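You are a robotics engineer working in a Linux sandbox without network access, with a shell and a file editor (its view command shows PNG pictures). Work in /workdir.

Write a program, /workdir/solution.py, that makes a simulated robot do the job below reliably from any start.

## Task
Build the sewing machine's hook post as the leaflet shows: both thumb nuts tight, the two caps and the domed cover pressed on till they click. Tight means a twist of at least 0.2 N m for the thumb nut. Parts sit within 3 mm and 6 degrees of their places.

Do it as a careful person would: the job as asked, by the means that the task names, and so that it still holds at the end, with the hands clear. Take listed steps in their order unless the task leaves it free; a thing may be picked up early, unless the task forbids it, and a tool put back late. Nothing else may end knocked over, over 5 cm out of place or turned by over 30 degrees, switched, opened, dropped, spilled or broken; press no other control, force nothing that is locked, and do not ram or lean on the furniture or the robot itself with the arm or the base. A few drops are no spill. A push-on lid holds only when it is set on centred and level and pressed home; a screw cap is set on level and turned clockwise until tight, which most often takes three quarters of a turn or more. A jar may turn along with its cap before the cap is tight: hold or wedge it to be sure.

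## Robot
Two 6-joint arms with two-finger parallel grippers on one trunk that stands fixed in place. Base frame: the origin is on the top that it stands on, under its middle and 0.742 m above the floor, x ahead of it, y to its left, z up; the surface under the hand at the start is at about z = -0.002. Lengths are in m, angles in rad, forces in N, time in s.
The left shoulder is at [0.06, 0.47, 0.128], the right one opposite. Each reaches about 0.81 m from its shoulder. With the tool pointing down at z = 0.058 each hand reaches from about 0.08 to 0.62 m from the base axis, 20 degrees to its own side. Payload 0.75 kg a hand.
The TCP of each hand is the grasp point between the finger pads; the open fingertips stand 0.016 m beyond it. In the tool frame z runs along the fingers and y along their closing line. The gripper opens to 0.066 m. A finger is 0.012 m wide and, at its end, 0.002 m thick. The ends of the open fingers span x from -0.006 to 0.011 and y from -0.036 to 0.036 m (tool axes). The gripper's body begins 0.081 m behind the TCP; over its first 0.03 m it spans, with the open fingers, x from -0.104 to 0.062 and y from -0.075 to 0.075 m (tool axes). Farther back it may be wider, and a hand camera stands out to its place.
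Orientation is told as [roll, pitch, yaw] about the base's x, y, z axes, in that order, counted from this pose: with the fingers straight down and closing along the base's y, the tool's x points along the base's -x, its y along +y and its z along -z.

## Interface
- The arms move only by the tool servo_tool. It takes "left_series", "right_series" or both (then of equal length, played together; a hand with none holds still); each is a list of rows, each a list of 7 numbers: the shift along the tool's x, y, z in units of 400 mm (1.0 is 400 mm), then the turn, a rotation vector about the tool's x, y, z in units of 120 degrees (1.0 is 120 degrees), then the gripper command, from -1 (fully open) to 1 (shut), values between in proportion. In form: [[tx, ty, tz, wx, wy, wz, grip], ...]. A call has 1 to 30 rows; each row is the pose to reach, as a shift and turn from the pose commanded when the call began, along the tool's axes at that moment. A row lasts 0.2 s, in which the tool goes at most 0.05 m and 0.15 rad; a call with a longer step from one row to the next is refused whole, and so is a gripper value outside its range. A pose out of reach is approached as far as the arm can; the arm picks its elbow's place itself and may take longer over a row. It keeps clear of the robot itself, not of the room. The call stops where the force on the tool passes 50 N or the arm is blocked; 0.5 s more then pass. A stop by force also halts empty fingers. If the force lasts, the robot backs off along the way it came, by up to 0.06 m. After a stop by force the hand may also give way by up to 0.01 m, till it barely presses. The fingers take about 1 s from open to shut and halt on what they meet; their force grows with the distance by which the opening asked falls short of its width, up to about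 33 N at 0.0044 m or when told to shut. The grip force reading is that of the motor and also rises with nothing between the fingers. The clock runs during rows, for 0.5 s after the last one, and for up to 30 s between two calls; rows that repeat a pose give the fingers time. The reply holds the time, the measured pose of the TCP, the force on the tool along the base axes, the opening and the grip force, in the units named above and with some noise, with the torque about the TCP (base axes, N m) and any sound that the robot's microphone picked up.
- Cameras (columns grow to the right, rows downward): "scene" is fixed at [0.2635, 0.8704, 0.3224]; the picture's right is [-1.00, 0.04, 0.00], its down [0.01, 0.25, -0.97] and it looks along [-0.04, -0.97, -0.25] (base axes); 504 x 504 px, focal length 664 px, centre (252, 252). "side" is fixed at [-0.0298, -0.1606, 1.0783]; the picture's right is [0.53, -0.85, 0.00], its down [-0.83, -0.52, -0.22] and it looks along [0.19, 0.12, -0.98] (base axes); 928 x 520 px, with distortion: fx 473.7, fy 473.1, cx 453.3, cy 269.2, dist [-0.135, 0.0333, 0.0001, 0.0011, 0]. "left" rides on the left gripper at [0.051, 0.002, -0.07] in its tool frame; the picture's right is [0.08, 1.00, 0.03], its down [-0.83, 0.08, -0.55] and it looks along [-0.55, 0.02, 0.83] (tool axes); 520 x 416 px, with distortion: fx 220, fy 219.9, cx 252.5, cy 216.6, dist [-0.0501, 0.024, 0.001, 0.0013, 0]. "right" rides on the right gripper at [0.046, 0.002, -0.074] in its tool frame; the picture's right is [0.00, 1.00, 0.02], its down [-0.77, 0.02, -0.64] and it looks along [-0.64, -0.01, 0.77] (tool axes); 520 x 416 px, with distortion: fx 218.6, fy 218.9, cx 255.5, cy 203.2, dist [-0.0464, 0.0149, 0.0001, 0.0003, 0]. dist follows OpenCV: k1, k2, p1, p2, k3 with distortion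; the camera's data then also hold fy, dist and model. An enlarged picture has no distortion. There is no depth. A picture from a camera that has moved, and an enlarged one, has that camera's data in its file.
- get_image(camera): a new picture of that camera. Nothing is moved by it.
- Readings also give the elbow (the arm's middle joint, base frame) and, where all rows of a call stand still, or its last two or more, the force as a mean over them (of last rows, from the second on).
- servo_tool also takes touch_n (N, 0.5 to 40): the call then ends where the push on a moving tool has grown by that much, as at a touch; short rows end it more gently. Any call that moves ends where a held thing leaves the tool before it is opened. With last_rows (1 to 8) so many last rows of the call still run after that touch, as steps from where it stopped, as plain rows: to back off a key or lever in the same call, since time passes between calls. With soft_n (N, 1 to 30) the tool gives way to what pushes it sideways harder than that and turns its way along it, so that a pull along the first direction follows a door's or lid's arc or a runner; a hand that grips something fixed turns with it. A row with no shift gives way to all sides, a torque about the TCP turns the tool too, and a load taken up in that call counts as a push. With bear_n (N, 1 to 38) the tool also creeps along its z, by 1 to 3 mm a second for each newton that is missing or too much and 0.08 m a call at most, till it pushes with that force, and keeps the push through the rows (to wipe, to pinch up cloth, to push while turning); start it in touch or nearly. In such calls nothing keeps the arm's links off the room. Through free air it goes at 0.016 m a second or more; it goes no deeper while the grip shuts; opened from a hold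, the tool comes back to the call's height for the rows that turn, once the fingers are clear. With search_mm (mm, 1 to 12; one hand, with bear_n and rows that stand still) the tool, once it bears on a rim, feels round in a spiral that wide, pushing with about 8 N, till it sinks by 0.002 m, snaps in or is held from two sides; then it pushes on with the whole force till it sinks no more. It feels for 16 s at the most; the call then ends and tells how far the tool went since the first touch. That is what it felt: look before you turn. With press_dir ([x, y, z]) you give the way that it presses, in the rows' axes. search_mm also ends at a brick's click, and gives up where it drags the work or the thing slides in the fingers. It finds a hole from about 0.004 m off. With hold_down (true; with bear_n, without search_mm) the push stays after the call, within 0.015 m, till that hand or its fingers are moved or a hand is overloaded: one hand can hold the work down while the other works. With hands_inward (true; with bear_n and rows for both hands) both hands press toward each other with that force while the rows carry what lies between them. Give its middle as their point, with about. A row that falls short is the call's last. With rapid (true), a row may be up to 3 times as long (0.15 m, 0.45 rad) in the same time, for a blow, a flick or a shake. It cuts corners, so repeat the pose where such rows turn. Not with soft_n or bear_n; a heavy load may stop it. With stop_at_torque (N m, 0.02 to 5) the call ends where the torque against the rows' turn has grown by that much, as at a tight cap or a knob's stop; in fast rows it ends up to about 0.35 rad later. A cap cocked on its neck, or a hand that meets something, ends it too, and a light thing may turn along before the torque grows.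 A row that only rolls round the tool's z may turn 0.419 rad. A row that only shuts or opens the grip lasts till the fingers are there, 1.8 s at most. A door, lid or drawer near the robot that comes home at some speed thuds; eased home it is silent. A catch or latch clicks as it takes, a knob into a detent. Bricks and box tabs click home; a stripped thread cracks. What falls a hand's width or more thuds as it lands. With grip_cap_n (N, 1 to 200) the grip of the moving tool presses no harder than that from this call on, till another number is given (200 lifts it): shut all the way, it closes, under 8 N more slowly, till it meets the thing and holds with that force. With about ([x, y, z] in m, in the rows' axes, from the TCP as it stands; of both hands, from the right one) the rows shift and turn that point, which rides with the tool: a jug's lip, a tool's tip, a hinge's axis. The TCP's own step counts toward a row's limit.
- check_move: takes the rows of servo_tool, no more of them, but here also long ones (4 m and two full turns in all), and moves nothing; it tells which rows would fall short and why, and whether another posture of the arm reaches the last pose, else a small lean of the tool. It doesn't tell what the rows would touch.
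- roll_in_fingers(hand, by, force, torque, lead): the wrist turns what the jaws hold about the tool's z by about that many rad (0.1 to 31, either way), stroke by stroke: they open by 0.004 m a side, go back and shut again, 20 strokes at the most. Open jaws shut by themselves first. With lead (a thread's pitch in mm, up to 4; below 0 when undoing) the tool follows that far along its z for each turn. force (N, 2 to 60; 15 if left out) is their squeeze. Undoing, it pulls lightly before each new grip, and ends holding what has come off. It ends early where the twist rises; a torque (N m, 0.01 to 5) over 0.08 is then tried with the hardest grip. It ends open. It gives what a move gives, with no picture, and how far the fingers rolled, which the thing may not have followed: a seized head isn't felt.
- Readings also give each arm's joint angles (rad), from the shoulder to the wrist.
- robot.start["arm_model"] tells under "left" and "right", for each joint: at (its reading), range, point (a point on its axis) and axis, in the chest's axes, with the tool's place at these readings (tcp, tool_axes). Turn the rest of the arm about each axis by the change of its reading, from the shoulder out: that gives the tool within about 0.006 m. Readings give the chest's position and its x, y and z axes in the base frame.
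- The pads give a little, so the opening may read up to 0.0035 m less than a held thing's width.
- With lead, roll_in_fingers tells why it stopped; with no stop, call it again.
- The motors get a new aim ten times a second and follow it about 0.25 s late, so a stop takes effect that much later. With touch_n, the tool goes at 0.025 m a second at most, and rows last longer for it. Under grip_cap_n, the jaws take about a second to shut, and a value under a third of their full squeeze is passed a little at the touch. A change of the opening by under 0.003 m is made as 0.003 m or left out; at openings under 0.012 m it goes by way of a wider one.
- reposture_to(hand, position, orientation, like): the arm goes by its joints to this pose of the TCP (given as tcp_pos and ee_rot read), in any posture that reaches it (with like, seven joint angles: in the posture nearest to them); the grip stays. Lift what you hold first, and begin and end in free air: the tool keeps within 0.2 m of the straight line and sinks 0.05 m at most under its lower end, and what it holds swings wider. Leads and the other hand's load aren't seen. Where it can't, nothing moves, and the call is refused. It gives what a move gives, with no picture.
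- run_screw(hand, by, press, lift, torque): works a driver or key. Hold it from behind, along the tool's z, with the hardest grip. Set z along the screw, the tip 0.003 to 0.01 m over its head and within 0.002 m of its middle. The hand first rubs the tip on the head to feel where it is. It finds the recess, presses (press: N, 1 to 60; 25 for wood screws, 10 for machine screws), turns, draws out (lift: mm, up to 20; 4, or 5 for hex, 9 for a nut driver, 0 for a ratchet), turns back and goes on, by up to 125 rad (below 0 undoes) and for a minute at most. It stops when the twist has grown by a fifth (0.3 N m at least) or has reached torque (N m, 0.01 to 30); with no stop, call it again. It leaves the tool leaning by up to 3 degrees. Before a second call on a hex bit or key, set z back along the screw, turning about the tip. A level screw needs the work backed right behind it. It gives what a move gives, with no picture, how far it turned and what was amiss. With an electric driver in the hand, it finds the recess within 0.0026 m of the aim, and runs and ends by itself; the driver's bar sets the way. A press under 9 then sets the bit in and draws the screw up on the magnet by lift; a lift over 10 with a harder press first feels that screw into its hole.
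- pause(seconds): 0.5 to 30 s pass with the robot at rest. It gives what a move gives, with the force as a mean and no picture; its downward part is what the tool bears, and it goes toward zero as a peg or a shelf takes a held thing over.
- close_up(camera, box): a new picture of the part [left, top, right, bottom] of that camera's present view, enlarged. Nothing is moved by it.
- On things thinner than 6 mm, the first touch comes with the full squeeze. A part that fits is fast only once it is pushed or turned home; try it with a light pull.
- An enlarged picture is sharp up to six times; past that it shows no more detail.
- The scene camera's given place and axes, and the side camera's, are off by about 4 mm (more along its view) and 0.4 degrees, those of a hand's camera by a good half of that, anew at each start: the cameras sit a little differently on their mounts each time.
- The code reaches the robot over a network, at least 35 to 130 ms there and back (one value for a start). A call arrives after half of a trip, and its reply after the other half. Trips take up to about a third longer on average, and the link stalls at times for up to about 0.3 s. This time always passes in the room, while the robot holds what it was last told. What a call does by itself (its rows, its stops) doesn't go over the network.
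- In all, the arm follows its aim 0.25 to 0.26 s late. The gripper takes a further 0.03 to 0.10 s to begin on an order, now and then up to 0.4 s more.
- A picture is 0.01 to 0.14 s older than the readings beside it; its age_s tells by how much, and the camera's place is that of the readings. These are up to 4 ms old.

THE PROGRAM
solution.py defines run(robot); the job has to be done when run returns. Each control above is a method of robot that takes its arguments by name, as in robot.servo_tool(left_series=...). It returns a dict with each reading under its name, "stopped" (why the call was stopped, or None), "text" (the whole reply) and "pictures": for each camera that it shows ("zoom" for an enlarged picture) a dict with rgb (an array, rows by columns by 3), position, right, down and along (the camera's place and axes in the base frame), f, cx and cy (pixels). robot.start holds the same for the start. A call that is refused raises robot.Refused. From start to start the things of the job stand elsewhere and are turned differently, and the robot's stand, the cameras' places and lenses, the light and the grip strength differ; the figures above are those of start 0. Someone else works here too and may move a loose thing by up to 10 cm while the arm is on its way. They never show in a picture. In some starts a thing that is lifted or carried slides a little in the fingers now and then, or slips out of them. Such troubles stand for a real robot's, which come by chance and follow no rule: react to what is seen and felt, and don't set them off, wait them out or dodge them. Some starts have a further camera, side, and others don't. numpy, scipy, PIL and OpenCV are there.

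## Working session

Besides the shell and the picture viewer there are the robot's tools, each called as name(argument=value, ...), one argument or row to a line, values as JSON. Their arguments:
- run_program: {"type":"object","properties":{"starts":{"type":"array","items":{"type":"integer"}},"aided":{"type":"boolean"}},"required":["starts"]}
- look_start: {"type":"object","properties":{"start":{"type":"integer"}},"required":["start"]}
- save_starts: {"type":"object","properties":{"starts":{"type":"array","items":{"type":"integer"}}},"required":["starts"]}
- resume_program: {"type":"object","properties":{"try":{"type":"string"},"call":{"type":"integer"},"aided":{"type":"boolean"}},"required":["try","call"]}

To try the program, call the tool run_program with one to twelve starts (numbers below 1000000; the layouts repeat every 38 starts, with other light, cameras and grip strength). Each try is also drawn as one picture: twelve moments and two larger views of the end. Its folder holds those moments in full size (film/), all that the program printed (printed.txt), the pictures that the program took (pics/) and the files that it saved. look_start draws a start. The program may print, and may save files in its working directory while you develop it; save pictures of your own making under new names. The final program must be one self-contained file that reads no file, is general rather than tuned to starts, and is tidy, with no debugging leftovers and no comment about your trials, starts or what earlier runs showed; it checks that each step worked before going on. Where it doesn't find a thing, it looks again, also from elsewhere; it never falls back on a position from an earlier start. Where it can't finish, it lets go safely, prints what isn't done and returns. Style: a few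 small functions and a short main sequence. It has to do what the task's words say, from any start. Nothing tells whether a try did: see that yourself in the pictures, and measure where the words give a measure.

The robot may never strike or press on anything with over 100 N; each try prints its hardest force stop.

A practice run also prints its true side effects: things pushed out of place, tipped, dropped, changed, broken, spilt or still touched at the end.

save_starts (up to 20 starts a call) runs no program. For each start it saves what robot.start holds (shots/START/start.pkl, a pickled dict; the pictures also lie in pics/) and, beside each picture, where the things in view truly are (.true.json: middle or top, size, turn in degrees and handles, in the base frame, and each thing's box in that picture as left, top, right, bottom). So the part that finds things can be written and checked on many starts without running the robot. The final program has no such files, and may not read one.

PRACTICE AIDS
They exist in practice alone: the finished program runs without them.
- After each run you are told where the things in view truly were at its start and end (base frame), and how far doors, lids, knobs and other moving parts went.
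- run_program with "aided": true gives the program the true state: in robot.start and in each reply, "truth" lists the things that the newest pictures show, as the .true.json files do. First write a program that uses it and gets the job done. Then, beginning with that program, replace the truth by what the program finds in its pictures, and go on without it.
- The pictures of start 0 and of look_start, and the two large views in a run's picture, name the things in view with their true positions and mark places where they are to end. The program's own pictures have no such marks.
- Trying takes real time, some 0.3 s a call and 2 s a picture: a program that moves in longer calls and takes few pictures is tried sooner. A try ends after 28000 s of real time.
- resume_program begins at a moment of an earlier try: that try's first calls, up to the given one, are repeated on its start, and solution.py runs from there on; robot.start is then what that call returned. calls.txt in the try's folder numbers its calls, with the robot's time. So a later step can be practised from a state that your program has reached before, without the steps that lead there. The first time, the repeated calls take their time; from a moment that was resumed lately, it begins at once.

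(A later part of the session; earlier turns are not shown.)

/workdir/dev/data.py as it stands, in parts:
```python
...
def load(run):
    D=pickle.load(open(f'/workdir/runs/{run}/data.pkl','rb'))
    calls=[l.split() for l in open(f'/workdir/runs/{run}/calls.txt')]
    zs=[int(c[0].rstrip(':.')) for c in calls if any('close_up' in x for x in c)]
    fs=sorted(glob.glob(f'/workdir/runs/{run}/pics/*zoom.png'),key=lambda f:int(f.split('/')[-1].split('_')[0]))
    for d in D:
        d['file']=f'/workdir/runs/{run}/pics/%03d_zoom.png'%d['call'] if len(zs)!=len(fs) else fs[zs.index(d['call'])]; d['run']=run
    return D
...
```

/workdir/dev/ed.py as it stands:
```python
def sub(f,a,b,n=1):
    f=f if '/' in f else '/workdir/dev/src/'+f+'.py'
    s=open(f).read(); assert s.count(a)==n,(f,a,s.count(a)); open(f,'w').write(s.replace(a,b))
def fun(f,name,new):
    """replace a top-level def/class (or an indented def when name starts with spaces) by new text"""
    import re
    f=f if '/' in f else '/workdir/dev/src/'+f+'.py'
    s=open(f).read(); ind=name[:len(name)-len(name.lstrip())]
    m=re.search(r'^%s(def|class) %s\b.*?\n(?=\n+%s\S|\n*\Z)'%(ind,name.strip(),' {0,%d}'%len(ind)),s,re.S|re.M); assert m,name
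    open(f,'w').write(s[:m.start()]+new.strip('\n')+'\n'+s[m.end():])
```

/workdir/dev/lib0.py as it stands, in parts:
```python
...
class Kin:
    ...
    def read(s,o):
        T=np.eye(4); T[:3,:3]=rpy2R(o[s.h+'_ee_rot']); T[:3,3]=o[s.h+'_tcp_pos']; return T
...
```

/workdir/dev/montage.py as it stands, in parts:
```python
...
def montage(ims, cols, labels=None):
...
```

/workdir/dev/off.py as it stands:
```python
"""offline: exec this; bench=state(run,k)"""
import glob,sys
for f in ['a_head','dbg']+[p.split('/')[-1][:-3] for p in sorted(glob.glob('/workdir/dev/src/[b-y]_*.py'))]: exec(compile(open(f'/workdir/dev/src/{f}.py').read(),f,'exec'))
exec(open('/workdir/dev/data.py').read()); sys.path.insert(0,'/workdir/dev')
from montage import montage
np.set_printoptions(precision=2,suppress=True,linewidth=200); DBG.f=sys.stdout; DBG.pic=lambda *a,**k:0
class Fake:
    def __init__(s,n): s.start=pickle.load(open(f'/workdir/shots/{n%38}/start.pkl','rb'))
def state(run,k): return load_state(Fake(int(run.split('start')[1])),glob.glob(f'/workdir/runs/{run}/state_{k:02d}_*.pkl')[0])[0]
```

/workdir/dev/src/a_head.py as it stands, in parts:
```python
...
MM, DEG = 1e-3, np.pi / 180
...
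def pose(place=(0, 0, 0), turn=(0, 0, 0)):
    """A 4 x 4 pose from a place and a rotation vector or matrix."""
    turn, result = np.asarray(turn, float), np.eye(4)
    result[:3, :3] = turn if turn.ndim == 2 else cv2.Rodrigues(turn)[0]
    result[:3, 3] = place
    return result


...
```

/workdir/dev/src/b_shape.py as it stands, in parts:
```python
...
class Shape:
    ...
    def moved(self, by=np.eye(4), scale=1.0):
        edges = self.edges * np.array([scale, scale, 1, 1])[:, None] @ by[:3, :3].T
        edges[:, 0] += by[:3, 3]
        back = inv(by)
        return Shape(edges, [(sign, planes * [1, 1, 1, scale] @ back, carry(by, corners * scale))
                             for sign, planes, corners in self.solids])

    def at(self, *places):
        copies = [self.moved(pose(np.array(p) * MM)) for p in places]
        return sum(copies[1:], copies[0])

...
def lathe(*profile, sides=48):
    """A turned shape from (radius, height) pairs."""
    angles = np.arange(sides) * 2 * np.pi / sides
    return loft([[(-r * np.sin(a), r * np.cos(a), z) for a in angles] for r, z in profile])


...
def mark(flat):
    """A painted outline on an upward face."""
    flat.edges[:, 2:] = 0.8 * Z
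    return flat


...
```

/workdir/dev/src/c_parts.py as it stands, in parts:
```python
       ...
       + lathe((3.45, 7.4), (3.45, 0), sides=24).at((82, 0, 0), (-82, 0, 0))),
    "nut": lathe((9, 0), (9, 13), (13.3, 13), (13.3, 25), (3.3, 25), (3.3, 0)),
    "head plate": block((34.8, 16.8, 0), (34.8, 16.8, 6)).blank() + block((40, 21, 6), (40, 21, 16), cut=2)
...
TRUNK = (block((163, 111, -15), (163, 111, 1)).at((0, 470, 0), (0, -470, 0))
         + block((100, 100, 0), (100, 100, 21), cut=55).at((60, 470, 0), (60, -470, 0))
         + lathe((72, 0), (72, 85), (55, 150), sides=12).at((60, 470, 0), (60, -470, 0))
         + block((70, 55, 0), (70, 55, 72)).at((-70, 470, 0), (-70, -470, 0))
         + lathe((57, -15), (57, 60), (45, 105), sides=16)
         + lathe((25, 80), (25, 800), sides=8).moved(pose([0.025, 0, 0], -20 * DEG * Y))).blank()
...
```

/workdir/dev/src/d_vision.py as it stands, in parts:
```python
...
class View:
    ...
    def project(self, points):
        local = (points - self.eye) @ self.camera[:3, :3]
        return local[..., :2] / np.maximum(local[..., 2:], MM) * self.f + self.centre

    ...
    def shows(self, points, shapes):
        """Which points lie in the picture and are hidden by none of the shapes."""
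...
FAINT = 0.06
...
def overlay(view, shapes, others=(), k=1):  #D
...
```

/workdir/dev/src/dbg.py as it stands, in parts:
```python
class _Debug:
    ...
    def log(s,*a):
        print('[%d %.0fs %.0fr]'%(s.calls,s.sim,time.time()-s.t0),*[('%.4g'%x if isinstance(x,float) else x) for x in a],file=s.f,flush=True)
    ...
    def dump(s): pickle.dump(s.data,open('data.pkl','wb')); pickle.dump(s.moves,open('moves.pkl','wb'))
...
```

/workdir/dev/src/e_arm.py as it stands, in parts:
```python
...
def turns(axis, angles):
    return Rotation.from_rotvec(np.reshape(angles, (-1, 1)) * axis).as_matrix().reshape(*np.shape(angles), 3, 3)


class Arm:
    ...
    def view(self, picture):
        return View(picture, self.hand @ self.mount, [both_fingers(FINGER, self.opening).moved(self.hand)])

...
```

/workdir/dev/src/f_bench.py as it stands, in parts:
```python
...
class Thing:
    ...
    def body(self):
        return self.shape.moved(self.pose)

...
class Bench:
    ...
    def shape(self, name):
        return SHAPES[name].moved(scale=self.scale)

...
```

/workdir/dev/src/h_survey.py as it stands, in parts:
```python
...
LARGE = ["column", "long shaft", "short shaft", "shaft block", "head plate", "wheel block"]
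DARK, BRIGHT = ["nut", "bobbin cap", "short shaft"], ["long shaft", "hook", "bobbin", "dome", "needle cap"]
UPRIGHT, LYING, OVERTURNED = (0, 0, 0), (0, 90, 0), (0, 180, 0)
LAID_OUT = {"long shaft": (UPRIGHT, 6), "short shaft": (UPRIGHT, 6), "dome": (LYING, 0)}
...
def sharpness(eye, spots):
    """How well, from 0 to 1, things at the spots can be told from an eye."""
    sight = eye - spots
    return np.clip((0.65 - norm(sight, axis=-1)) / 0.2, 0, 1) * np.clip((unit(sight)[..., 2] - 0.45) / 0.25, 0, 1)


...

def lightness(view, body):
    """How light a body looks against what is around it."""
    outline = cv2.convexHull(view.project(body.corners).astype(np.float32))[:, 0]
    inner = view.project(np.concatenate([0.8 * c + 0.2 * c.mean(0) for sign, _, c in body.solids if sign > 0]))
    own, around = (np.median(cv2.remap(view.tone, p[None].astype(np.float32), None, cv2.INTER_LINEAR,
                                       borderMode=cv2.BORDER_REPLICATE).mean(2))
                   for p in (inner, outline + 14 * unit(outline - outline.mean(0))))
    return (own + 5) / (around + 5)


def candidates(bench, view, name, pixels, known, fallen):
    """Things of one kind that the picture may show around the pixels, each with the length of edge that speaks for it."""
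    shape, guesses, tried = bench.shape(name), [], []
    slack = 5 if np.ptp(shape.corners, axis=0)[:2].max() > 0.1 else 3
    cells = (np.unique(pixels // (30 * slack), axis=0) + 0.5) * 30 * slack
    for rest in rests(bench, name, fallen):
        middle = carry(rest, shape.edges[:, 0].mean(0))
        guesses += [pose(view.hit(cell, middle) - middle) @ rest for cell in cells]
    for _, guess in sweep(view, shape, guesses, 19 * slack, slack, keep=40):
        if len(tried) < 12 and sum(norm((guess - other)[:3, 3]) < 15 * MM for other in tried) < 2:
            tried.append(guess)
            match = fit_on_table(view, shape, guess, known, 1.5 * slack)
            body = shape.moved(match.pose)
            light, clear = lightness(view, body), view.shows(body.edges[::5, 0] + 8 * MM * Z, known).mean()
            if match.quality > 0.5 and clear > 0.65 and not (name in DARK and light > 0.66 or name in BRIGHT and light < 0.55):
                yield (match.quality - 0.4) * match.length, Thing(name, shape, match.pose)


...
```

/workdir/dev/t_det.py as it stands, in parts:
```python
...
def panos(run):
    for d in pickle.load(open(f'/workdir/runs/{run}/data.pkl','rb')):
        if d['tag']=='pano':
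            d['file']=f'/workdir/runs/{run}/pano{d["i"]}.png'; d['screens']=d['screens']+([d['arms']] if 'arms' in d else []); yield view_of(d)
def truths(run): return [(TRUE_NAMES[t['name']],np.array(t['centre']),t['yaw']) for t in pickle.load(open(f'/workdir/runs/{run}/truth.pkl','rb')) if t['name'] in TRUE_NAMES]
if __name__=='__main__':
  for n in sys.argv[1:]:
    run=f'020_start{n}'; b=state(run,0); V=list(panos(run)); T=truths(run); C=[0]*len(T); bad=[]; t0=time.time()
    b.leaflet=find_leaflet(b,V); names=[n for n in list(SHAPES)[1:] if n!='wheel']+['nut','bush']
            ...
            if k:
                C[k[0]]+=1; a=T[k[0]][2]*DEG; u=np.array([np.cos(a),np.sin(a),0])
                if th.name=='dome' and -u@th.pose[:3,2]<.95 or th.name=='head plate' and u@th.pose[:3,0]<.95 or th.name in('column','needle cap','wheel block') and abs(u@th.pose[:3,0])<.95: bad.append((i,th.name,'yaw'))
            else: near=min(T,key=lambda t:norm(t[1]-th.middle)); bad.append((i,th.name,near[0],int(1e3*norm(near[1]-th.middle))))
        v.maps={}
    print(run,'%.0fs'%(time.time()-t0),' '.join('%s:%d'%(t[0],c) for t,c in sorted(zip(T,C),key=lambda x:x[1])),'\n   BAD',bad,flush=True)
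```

```bash
cd /workdir && cat > tmp/a.py <<'EOF'
__name__='x'; exec(open('/workdir/dev/t_det.py').read())
ims=[];lab=[]
for n in (1,2,3,5,7,15,27):
    run=f'020_start{n}'; b=state(run,0); V=list(panos(run))
    for t in truths(run):
      if t[0]=='dome':
        for i,v in enumerate(V):
            if not v.shows(t[1][None],[TRUNK])[0] or sharpness(v.eye,t[1])==0: continue
            c=max(candidates(b,v,'dome',v.project(t[1][None]),[TRUNK],False),key=lambda c:c[0],default=None)
            u,w=v.project(t[1]).astype(int); im=overlay(v,[c[1].body] if c else [])[max(w-90,0):w+90,max(u-90,0):u+90]
            ims.append(cv2.resize(im,None,fx=1.4,fy=1.4,interpolation=cv2.INTER_CUBIC)); lab.append('%d/%d '%(n,i)+('%d yaw %d/%d'%(c[0],np.degrees(np.arctan2(*c[1].pose[1::-1,2])),t[2]) if c else '-'))
cv2.imwrite('/workdir/tmp/m.jpg',montage(ims,6,lab))
EOF
python3 tmp/a.py
```

```text
(no output)
```

View /workdir/tmp/m.jpg

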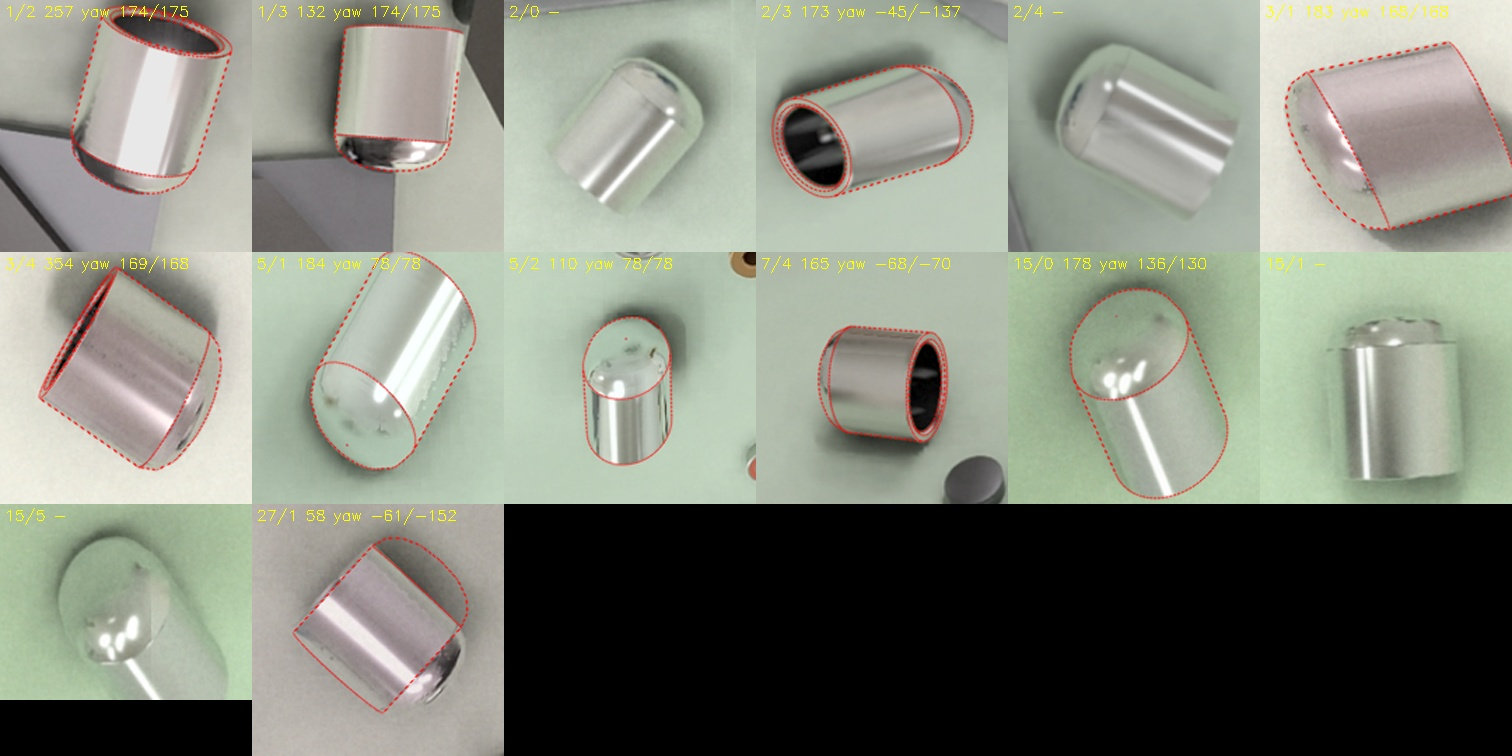

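```bash
cd /workdir && python3 - <<'EOF'
exec(open('/workdir/dev/ed.py').read())
fun('h_survey','lightness','''
def likeness(view, thing):
    """How well, from 0 to 1, a thing's lightness and redness against the table agree with its kind."""
    inner = view.project(np.concatenate([0.8 * c + 0.2 * c.mean(0) for sign, _, c in thing.body.solids if sign > 0]))
    outer = view.project(thing.pose[:3, 3] + turns(Z, np.arange(60)) @ X * np.linspace(0.04, 0.1, 60)[:, None])
    own, around = (cv2.remap(view.tone, p[None].astype(np.float32), None, cv2.INTER_LINEAR)[0] + 5 for p in (inner, outer))
    ratio = np.log(np.median(own, axis=0) / np.percentile(around, 70, axis=0))
    light, red = TINTS.get(thing.name, (-0.25, 0))
    thing.tint = ratio.mean(), ratio[0] - ratio[2]  #D
    return np.exp(-((ratio.mean() - light) / 0.8) ** 4 - ((ratio[0] - ratio[2] - red) / (0.25 + 0.5 * max(red, 0))) ** 4)
''')
sub('h_survey','''DARK, BRIGHT = ["nut", "bobbin cap", "short shaft"], ["long shaft", "hook", "bobbin", "dome", "needle cap"]
''','''TINTS = {"nut": (-1.3, -0.05), "bobbin cap": (-1.1, -0.05), "short shaft": (-1.2, 0), "head plate": (-0.6, -0.35),
         "bush": (-0.7, 0.9), "bearing": (-0.7, 0.8), "wheel": (-0.7, 0.8), "shaft block": (-0.5, 0.65), "wheel block": (-0.5, 0.65)}
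''')
sub('h_survey','''            body = shape.moved(match.pose)
            light, clear = lightness(view, body), view.shows(body.edges[::5, 0] + 8 * MM * Z, known).mean()
            if match.quality > 0.5 and clear > 0.65 and not (name in DARK and light > 0.66 or name in BRIGHT and light < 0.55):
                yield (match.quality - 0.4) * match.length, Thing(name, shape, match.pose)
''','''            thing = Thing(name, shape, match.pose)
            thing.q = match.quality  #D
            if match.quality > 0.5 and likeness(view, thing) > 0.4 and view.shows(thing.body.edges[::5, 0] + 8 * MM * Z, known).mean() > 0.65:
                yield (match.quality - 0.45) * match.length * likeness(view, thing), thing
''')
sub('h_survey',"len(tried) < 12 and sum(norm((guess - other)[:3, 3]) < 15 * MM for other in tried) < 2","len(tried) < 16 and sum(norm((guess - other)[:3, 3]) < 15 * MM for other in tried) < 2")
sub('c_parts','''(3.3, 25), (3.3, 0)),''','''(3.3, 25), (3.3, 0)) + mark(lathe((3.3, 25))).at(*[(0, 0, 0)] * 2),''')
sub('/workdir/dev/t_det.py',"th.name=='dome' and -u@th.pose[:3,2]<.95 or ","")
sub('/workdir/dev/t_det.py',"                C[k[0]]+=1;","                S.append((th.name,th.q,*th.tint)); C[k[0]]+=1;")
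sub('/workdir/dev/t_det.py',"bad=[];","bad=[]; S=[];")
sub('/workdir/dev/t_det.py',"    print(run,","    pickle.dump(S,open(f'/workdir/tmp/tint{n}.pkl','wb')); print(run,sum(C),")
sub('/workdir/dev/t_det.py',"key=lambda x:x[1]))","key=lambda x:x[1]) if c<2)")
sub('/workdir/dev/t_det.py',"if __name__=='__main__':\n","if __name__=='__main__':\n  import os; FAINT=float(os.environ.get('F',FAINT))\n")
EOF
cat > tmp/b.py <<'EOF'
import pickle,glob,numpy as np
np.set_printoptions(precision=2,suppress=True)
S=sum((pickle.load(open(f,'rb')) for f in glob.glob('/workdir/tmp/tint*.pkl')),[])
for n in sorted({s[0] for s in S}):
    a=np.array([s[1:] for s in S if s[0]==n]); print(n,len(a),*np.percentile(a,[0,50,100],axis=0).T)
EOF
for F in 0.06 0.025; do export F; (python3 dev/t_det.py 1 2 3 5 & python3 dev/t_det.py 7 15 27; wait); python3 tmp/b.py; done
```

```text
020_start1 31 47s long shaft:0 wheel:0 bush:1 bobbin cap:1 
   BAD []
020_start7 38 51s wheel:0 bush:1 head plate:1 bearing:1 
   BAD []
020_start2 31 51s long shaft:0 wheel:0 nut:1 dome:1 
   BAD [(2, 'dome', 'column', 81), (5, 'dome', 'column', 108)]
020_start15 37 52s wheel:0 long shaft:1 column:1 dome:1 
   BAD [(0, 'column', 'nut', 86), (0, 'wheel block', 'wheel', 16), (1, 'wheel block', 'wheel', 15), (1, 'dome', 'dome', 26), (1, 'bush', 'bearing', 9), (2, 'wheel block', 'wheel', 18), (3, 'wheel block', 'wheel', 15), (3, 'dome', 'wheel', 52), (4, 'dome', 'column', 89), (5, 'column', 'nut', 73), (5, 'dome', 'nut', 16)]
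020_start3 33 44s wheel:0 bush:1 long shaft:1 bearing:1 nut:1 needle cap:1 
   BAD [(0, 'nut', 'bobbin cap', 13), (5, 'dome', 'column', 78)]
020_start27 35 44s wheel:0 dome:0 short shaft:1 column:1 
   BAD [(2, 'dome', 'short shaft', 103), (4, 'dome', 'shaft block', 85), (5, 'dome', 'nut', 239)]
020_start5 39 49s long shaft:0 wheel:0 
   BAD [(2, 'bobbin cap', 'nut', 21), (5, 'dome', 'needle cap', 90)]
bearing 15 [0.54 0.65 0.8 ] [-0.92 -0.67 -0.38] [0.35 0.8  1.35]
bobbin 21 [0.6  0.7  0.76] [-0.53 -0.19  0.32] [-0.07  0.01  0.1 ]
bobbin cap 18 [0.59 0.86 0.93] [-1.34 -1.06 -0.6 ] [-0.12 -0.07 -0.  ]
bush 31 [0.65 0.71 0.82] [-0.96 -0.72 -0.3 ] [0.71 0.96 1.17]
column 13 [0.64 0.75 0.82] [-0.56 -0.25  0.06] [0.02 0.05 0.1 ]
dome 10 [0.6  0.7  0.79] [-0.43 -0.3  -0.13] [-0.03  0.03  0.05]
head plate 13 [0.6  0.72 0.78] [-0.66 -0.54  0.12] [-0.37 -0.33 -0.27]
hook 18 [0.51 0.67 0.71] [-0.5  -0.34 -0.06] [-0.04  0.03  0.06]
long shaft 7 [0.56 0.71 0.75] [-0.41 -0.22 -0.11] [-0.03  0.05  0.22]
needle cap 15 [0.69 0.75 0.9 ] [-0.43 -0.18  0.24] [-0.08  0.02  0.08]
nut 35 [0.62 0.69 0.84] [-1.89 -1.43 -0.75] [-0.11 -0.07 -0.01]
shaft block 18 [0.7  0.83 0.89] [-0.68 -0.43 -0.22] [0.22 0.62 0.69]
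short shaft 16 [0.67 0.75 0.81] [-1.51 -1.13 -0.93] [-0.12 -0.02  0.23]
wheel block 14 [0.66 0.78 0.83] [-0.62 -0.36 -0.17] [0.52 0.67 0.82]
020_start1 31 49s long shaft:0 wheel:0 bush:1 bobbin cap:1 
   BAD []
020_start7 37 52s wheel:0 bush:1 head plate:1 bearing:1 dome:1 
   BAD [(2, 'dome', 'short shaft', 100)]
020_start2 30 49s long shaft:0 wheel:0 hook:1 nut:1 dome:1 
   BAD [(2, 'dome', 'column', 82), (5, 'dome', 'column', 108)]
020_start15 39 53s wheel:0 long shaft:1 column:1 
   BAD [(0, 'wheel block', 'wheel', 16), (1, 'wheel block', 'wheel', 15), (1, 'dome', 'dome', 26), (2, 'wheel block', 'wheel', 18), (3, 'wheel block', 'wheel', 15), (4, 'dome', 'column', 89), (5, 'column', 'nut', 73)]
020_start3 33 48s wheel:0 bush:1 long shaft:1 bearing:1 nut:1 needle cap:1 
   BAD [(0, 'nut', 'bobbin cap', 13), (5, 'dome', 'column', 78)]
020_start27 35 45s wheel:0 dome:0 short shaft:1 column:1 
   BAD [(0, 'dome', 'wheel', 14), (1, 'bobbin cap', 'bobbin', 70), (2, 'dome', 'short shaft', 104), (5, 'dome', 'nut', 239)]
020_start5 39 51s long shaft:0 wheel:0 
   BAD [(2, 'bobbin cap', 'nut', 21), (5, 'dome', 'needle cap', 90)]
bearing 15 [0.55 0.65 0.8 ] [-0.92 -0.67 -0.38] [0.35 0.8  1.35]
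bobbin 21 [0.61 0.71 0.77] [-0.53 -0.19  0.32] [-0.07  0.01  0.1 ]
bobbin cap 18 [0.6  0.87 0.94] [-1.34 -1.06 -0.6 ] [-0.12 -0.07 -0.  ]
bush 31 [0.66 0.72 0.82] [-0.96 -0.72 -0.3 ] [0.71 0.96 1.17]
column 13 [0.68 0.76 0.83] [-0.56 -0.25  0.06] [0.02 0.05 0.1 ]
dome 10 [0.61 0.72 0.79] [-0.41 -0.25 -0.13] [-0.03  0.02  0.05]
head plate 13 [0.63 0.74 0.81] [-0.66 -0.54  0.11] [-0.37 -0.33 -0.27]
hook 17 [0.52 0.68 0.72] [-0.5  -0.35 -0.06] [-0.04  0.03  0.06]
long shaft 7 [0.58 0.73 0.76] [-0.41 -0.22 -0.11] [-0.03  0.05  0.22]
needle cap 15 [0.7  0.75 0.9 ] [-0.43 -0.18  0.24] [-0.08  0.02  0.08]
nut 36 [0.63 0.7  0.84] [-1.89 -1.43 -0.75] [-0.11 -0.07 -0.01]
shaft block 18 [0.73 0.85 0.91] [-0.68 -0.43 -0.22] [0.22 0.62 0.69]
short shaft 16 [0.67 0.76 0.82] [-1.51 -1.13 -0.93] [-0.12 -0.02  0.23]
wheel block 14 [0.68 0.79 0.85] [-0.62 -0.36 -0.17] [0.52 0.67 0.82]
```

```bash
cd /workdir && ls runs/017_start18 | grep -v '^v0' | head -30; ls runs/017_start18/film | head -30; tail -3 runs/017_start18/calls.txt | cut -c1-300; ls runs/017_start18/pics | tail -4; du -sh runs; df -h /workdir | tail -1; grep -h -E "stopped|heard" runs/01*/log.txt | sed -E 's/.*\] +//; s/^.* w [0-9.]+ [0-9.]+//' | cut -c1-150 | sed -E 's/[0-9.]+/N/g' | sort | uniq -c | sort -rn | head
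```

```text
calls.txt
data.pkl
film
film.png
log.txt
moves.pkl
pics
printed.txt
solution.py
00_580s.png
01_613s.png
02_613s.png
03_647s.png
04_681s.png
05_718s.png
06_718s.png
07_756s.png
08_796s.png
09_839s.png
10_839s.png
11_846s.png
726 842.2 s servo_tool
727 843.2 s servo_tool
728 846.3 s servo_tool
752_zoom.json
752_zoom.png
770_zoom.json
770_zoom.png
1.1G	runs
/dev/vda        252G  2.7G   79G   4% /
      1 w N N heard: thud
      1 w N N heard: snap
```

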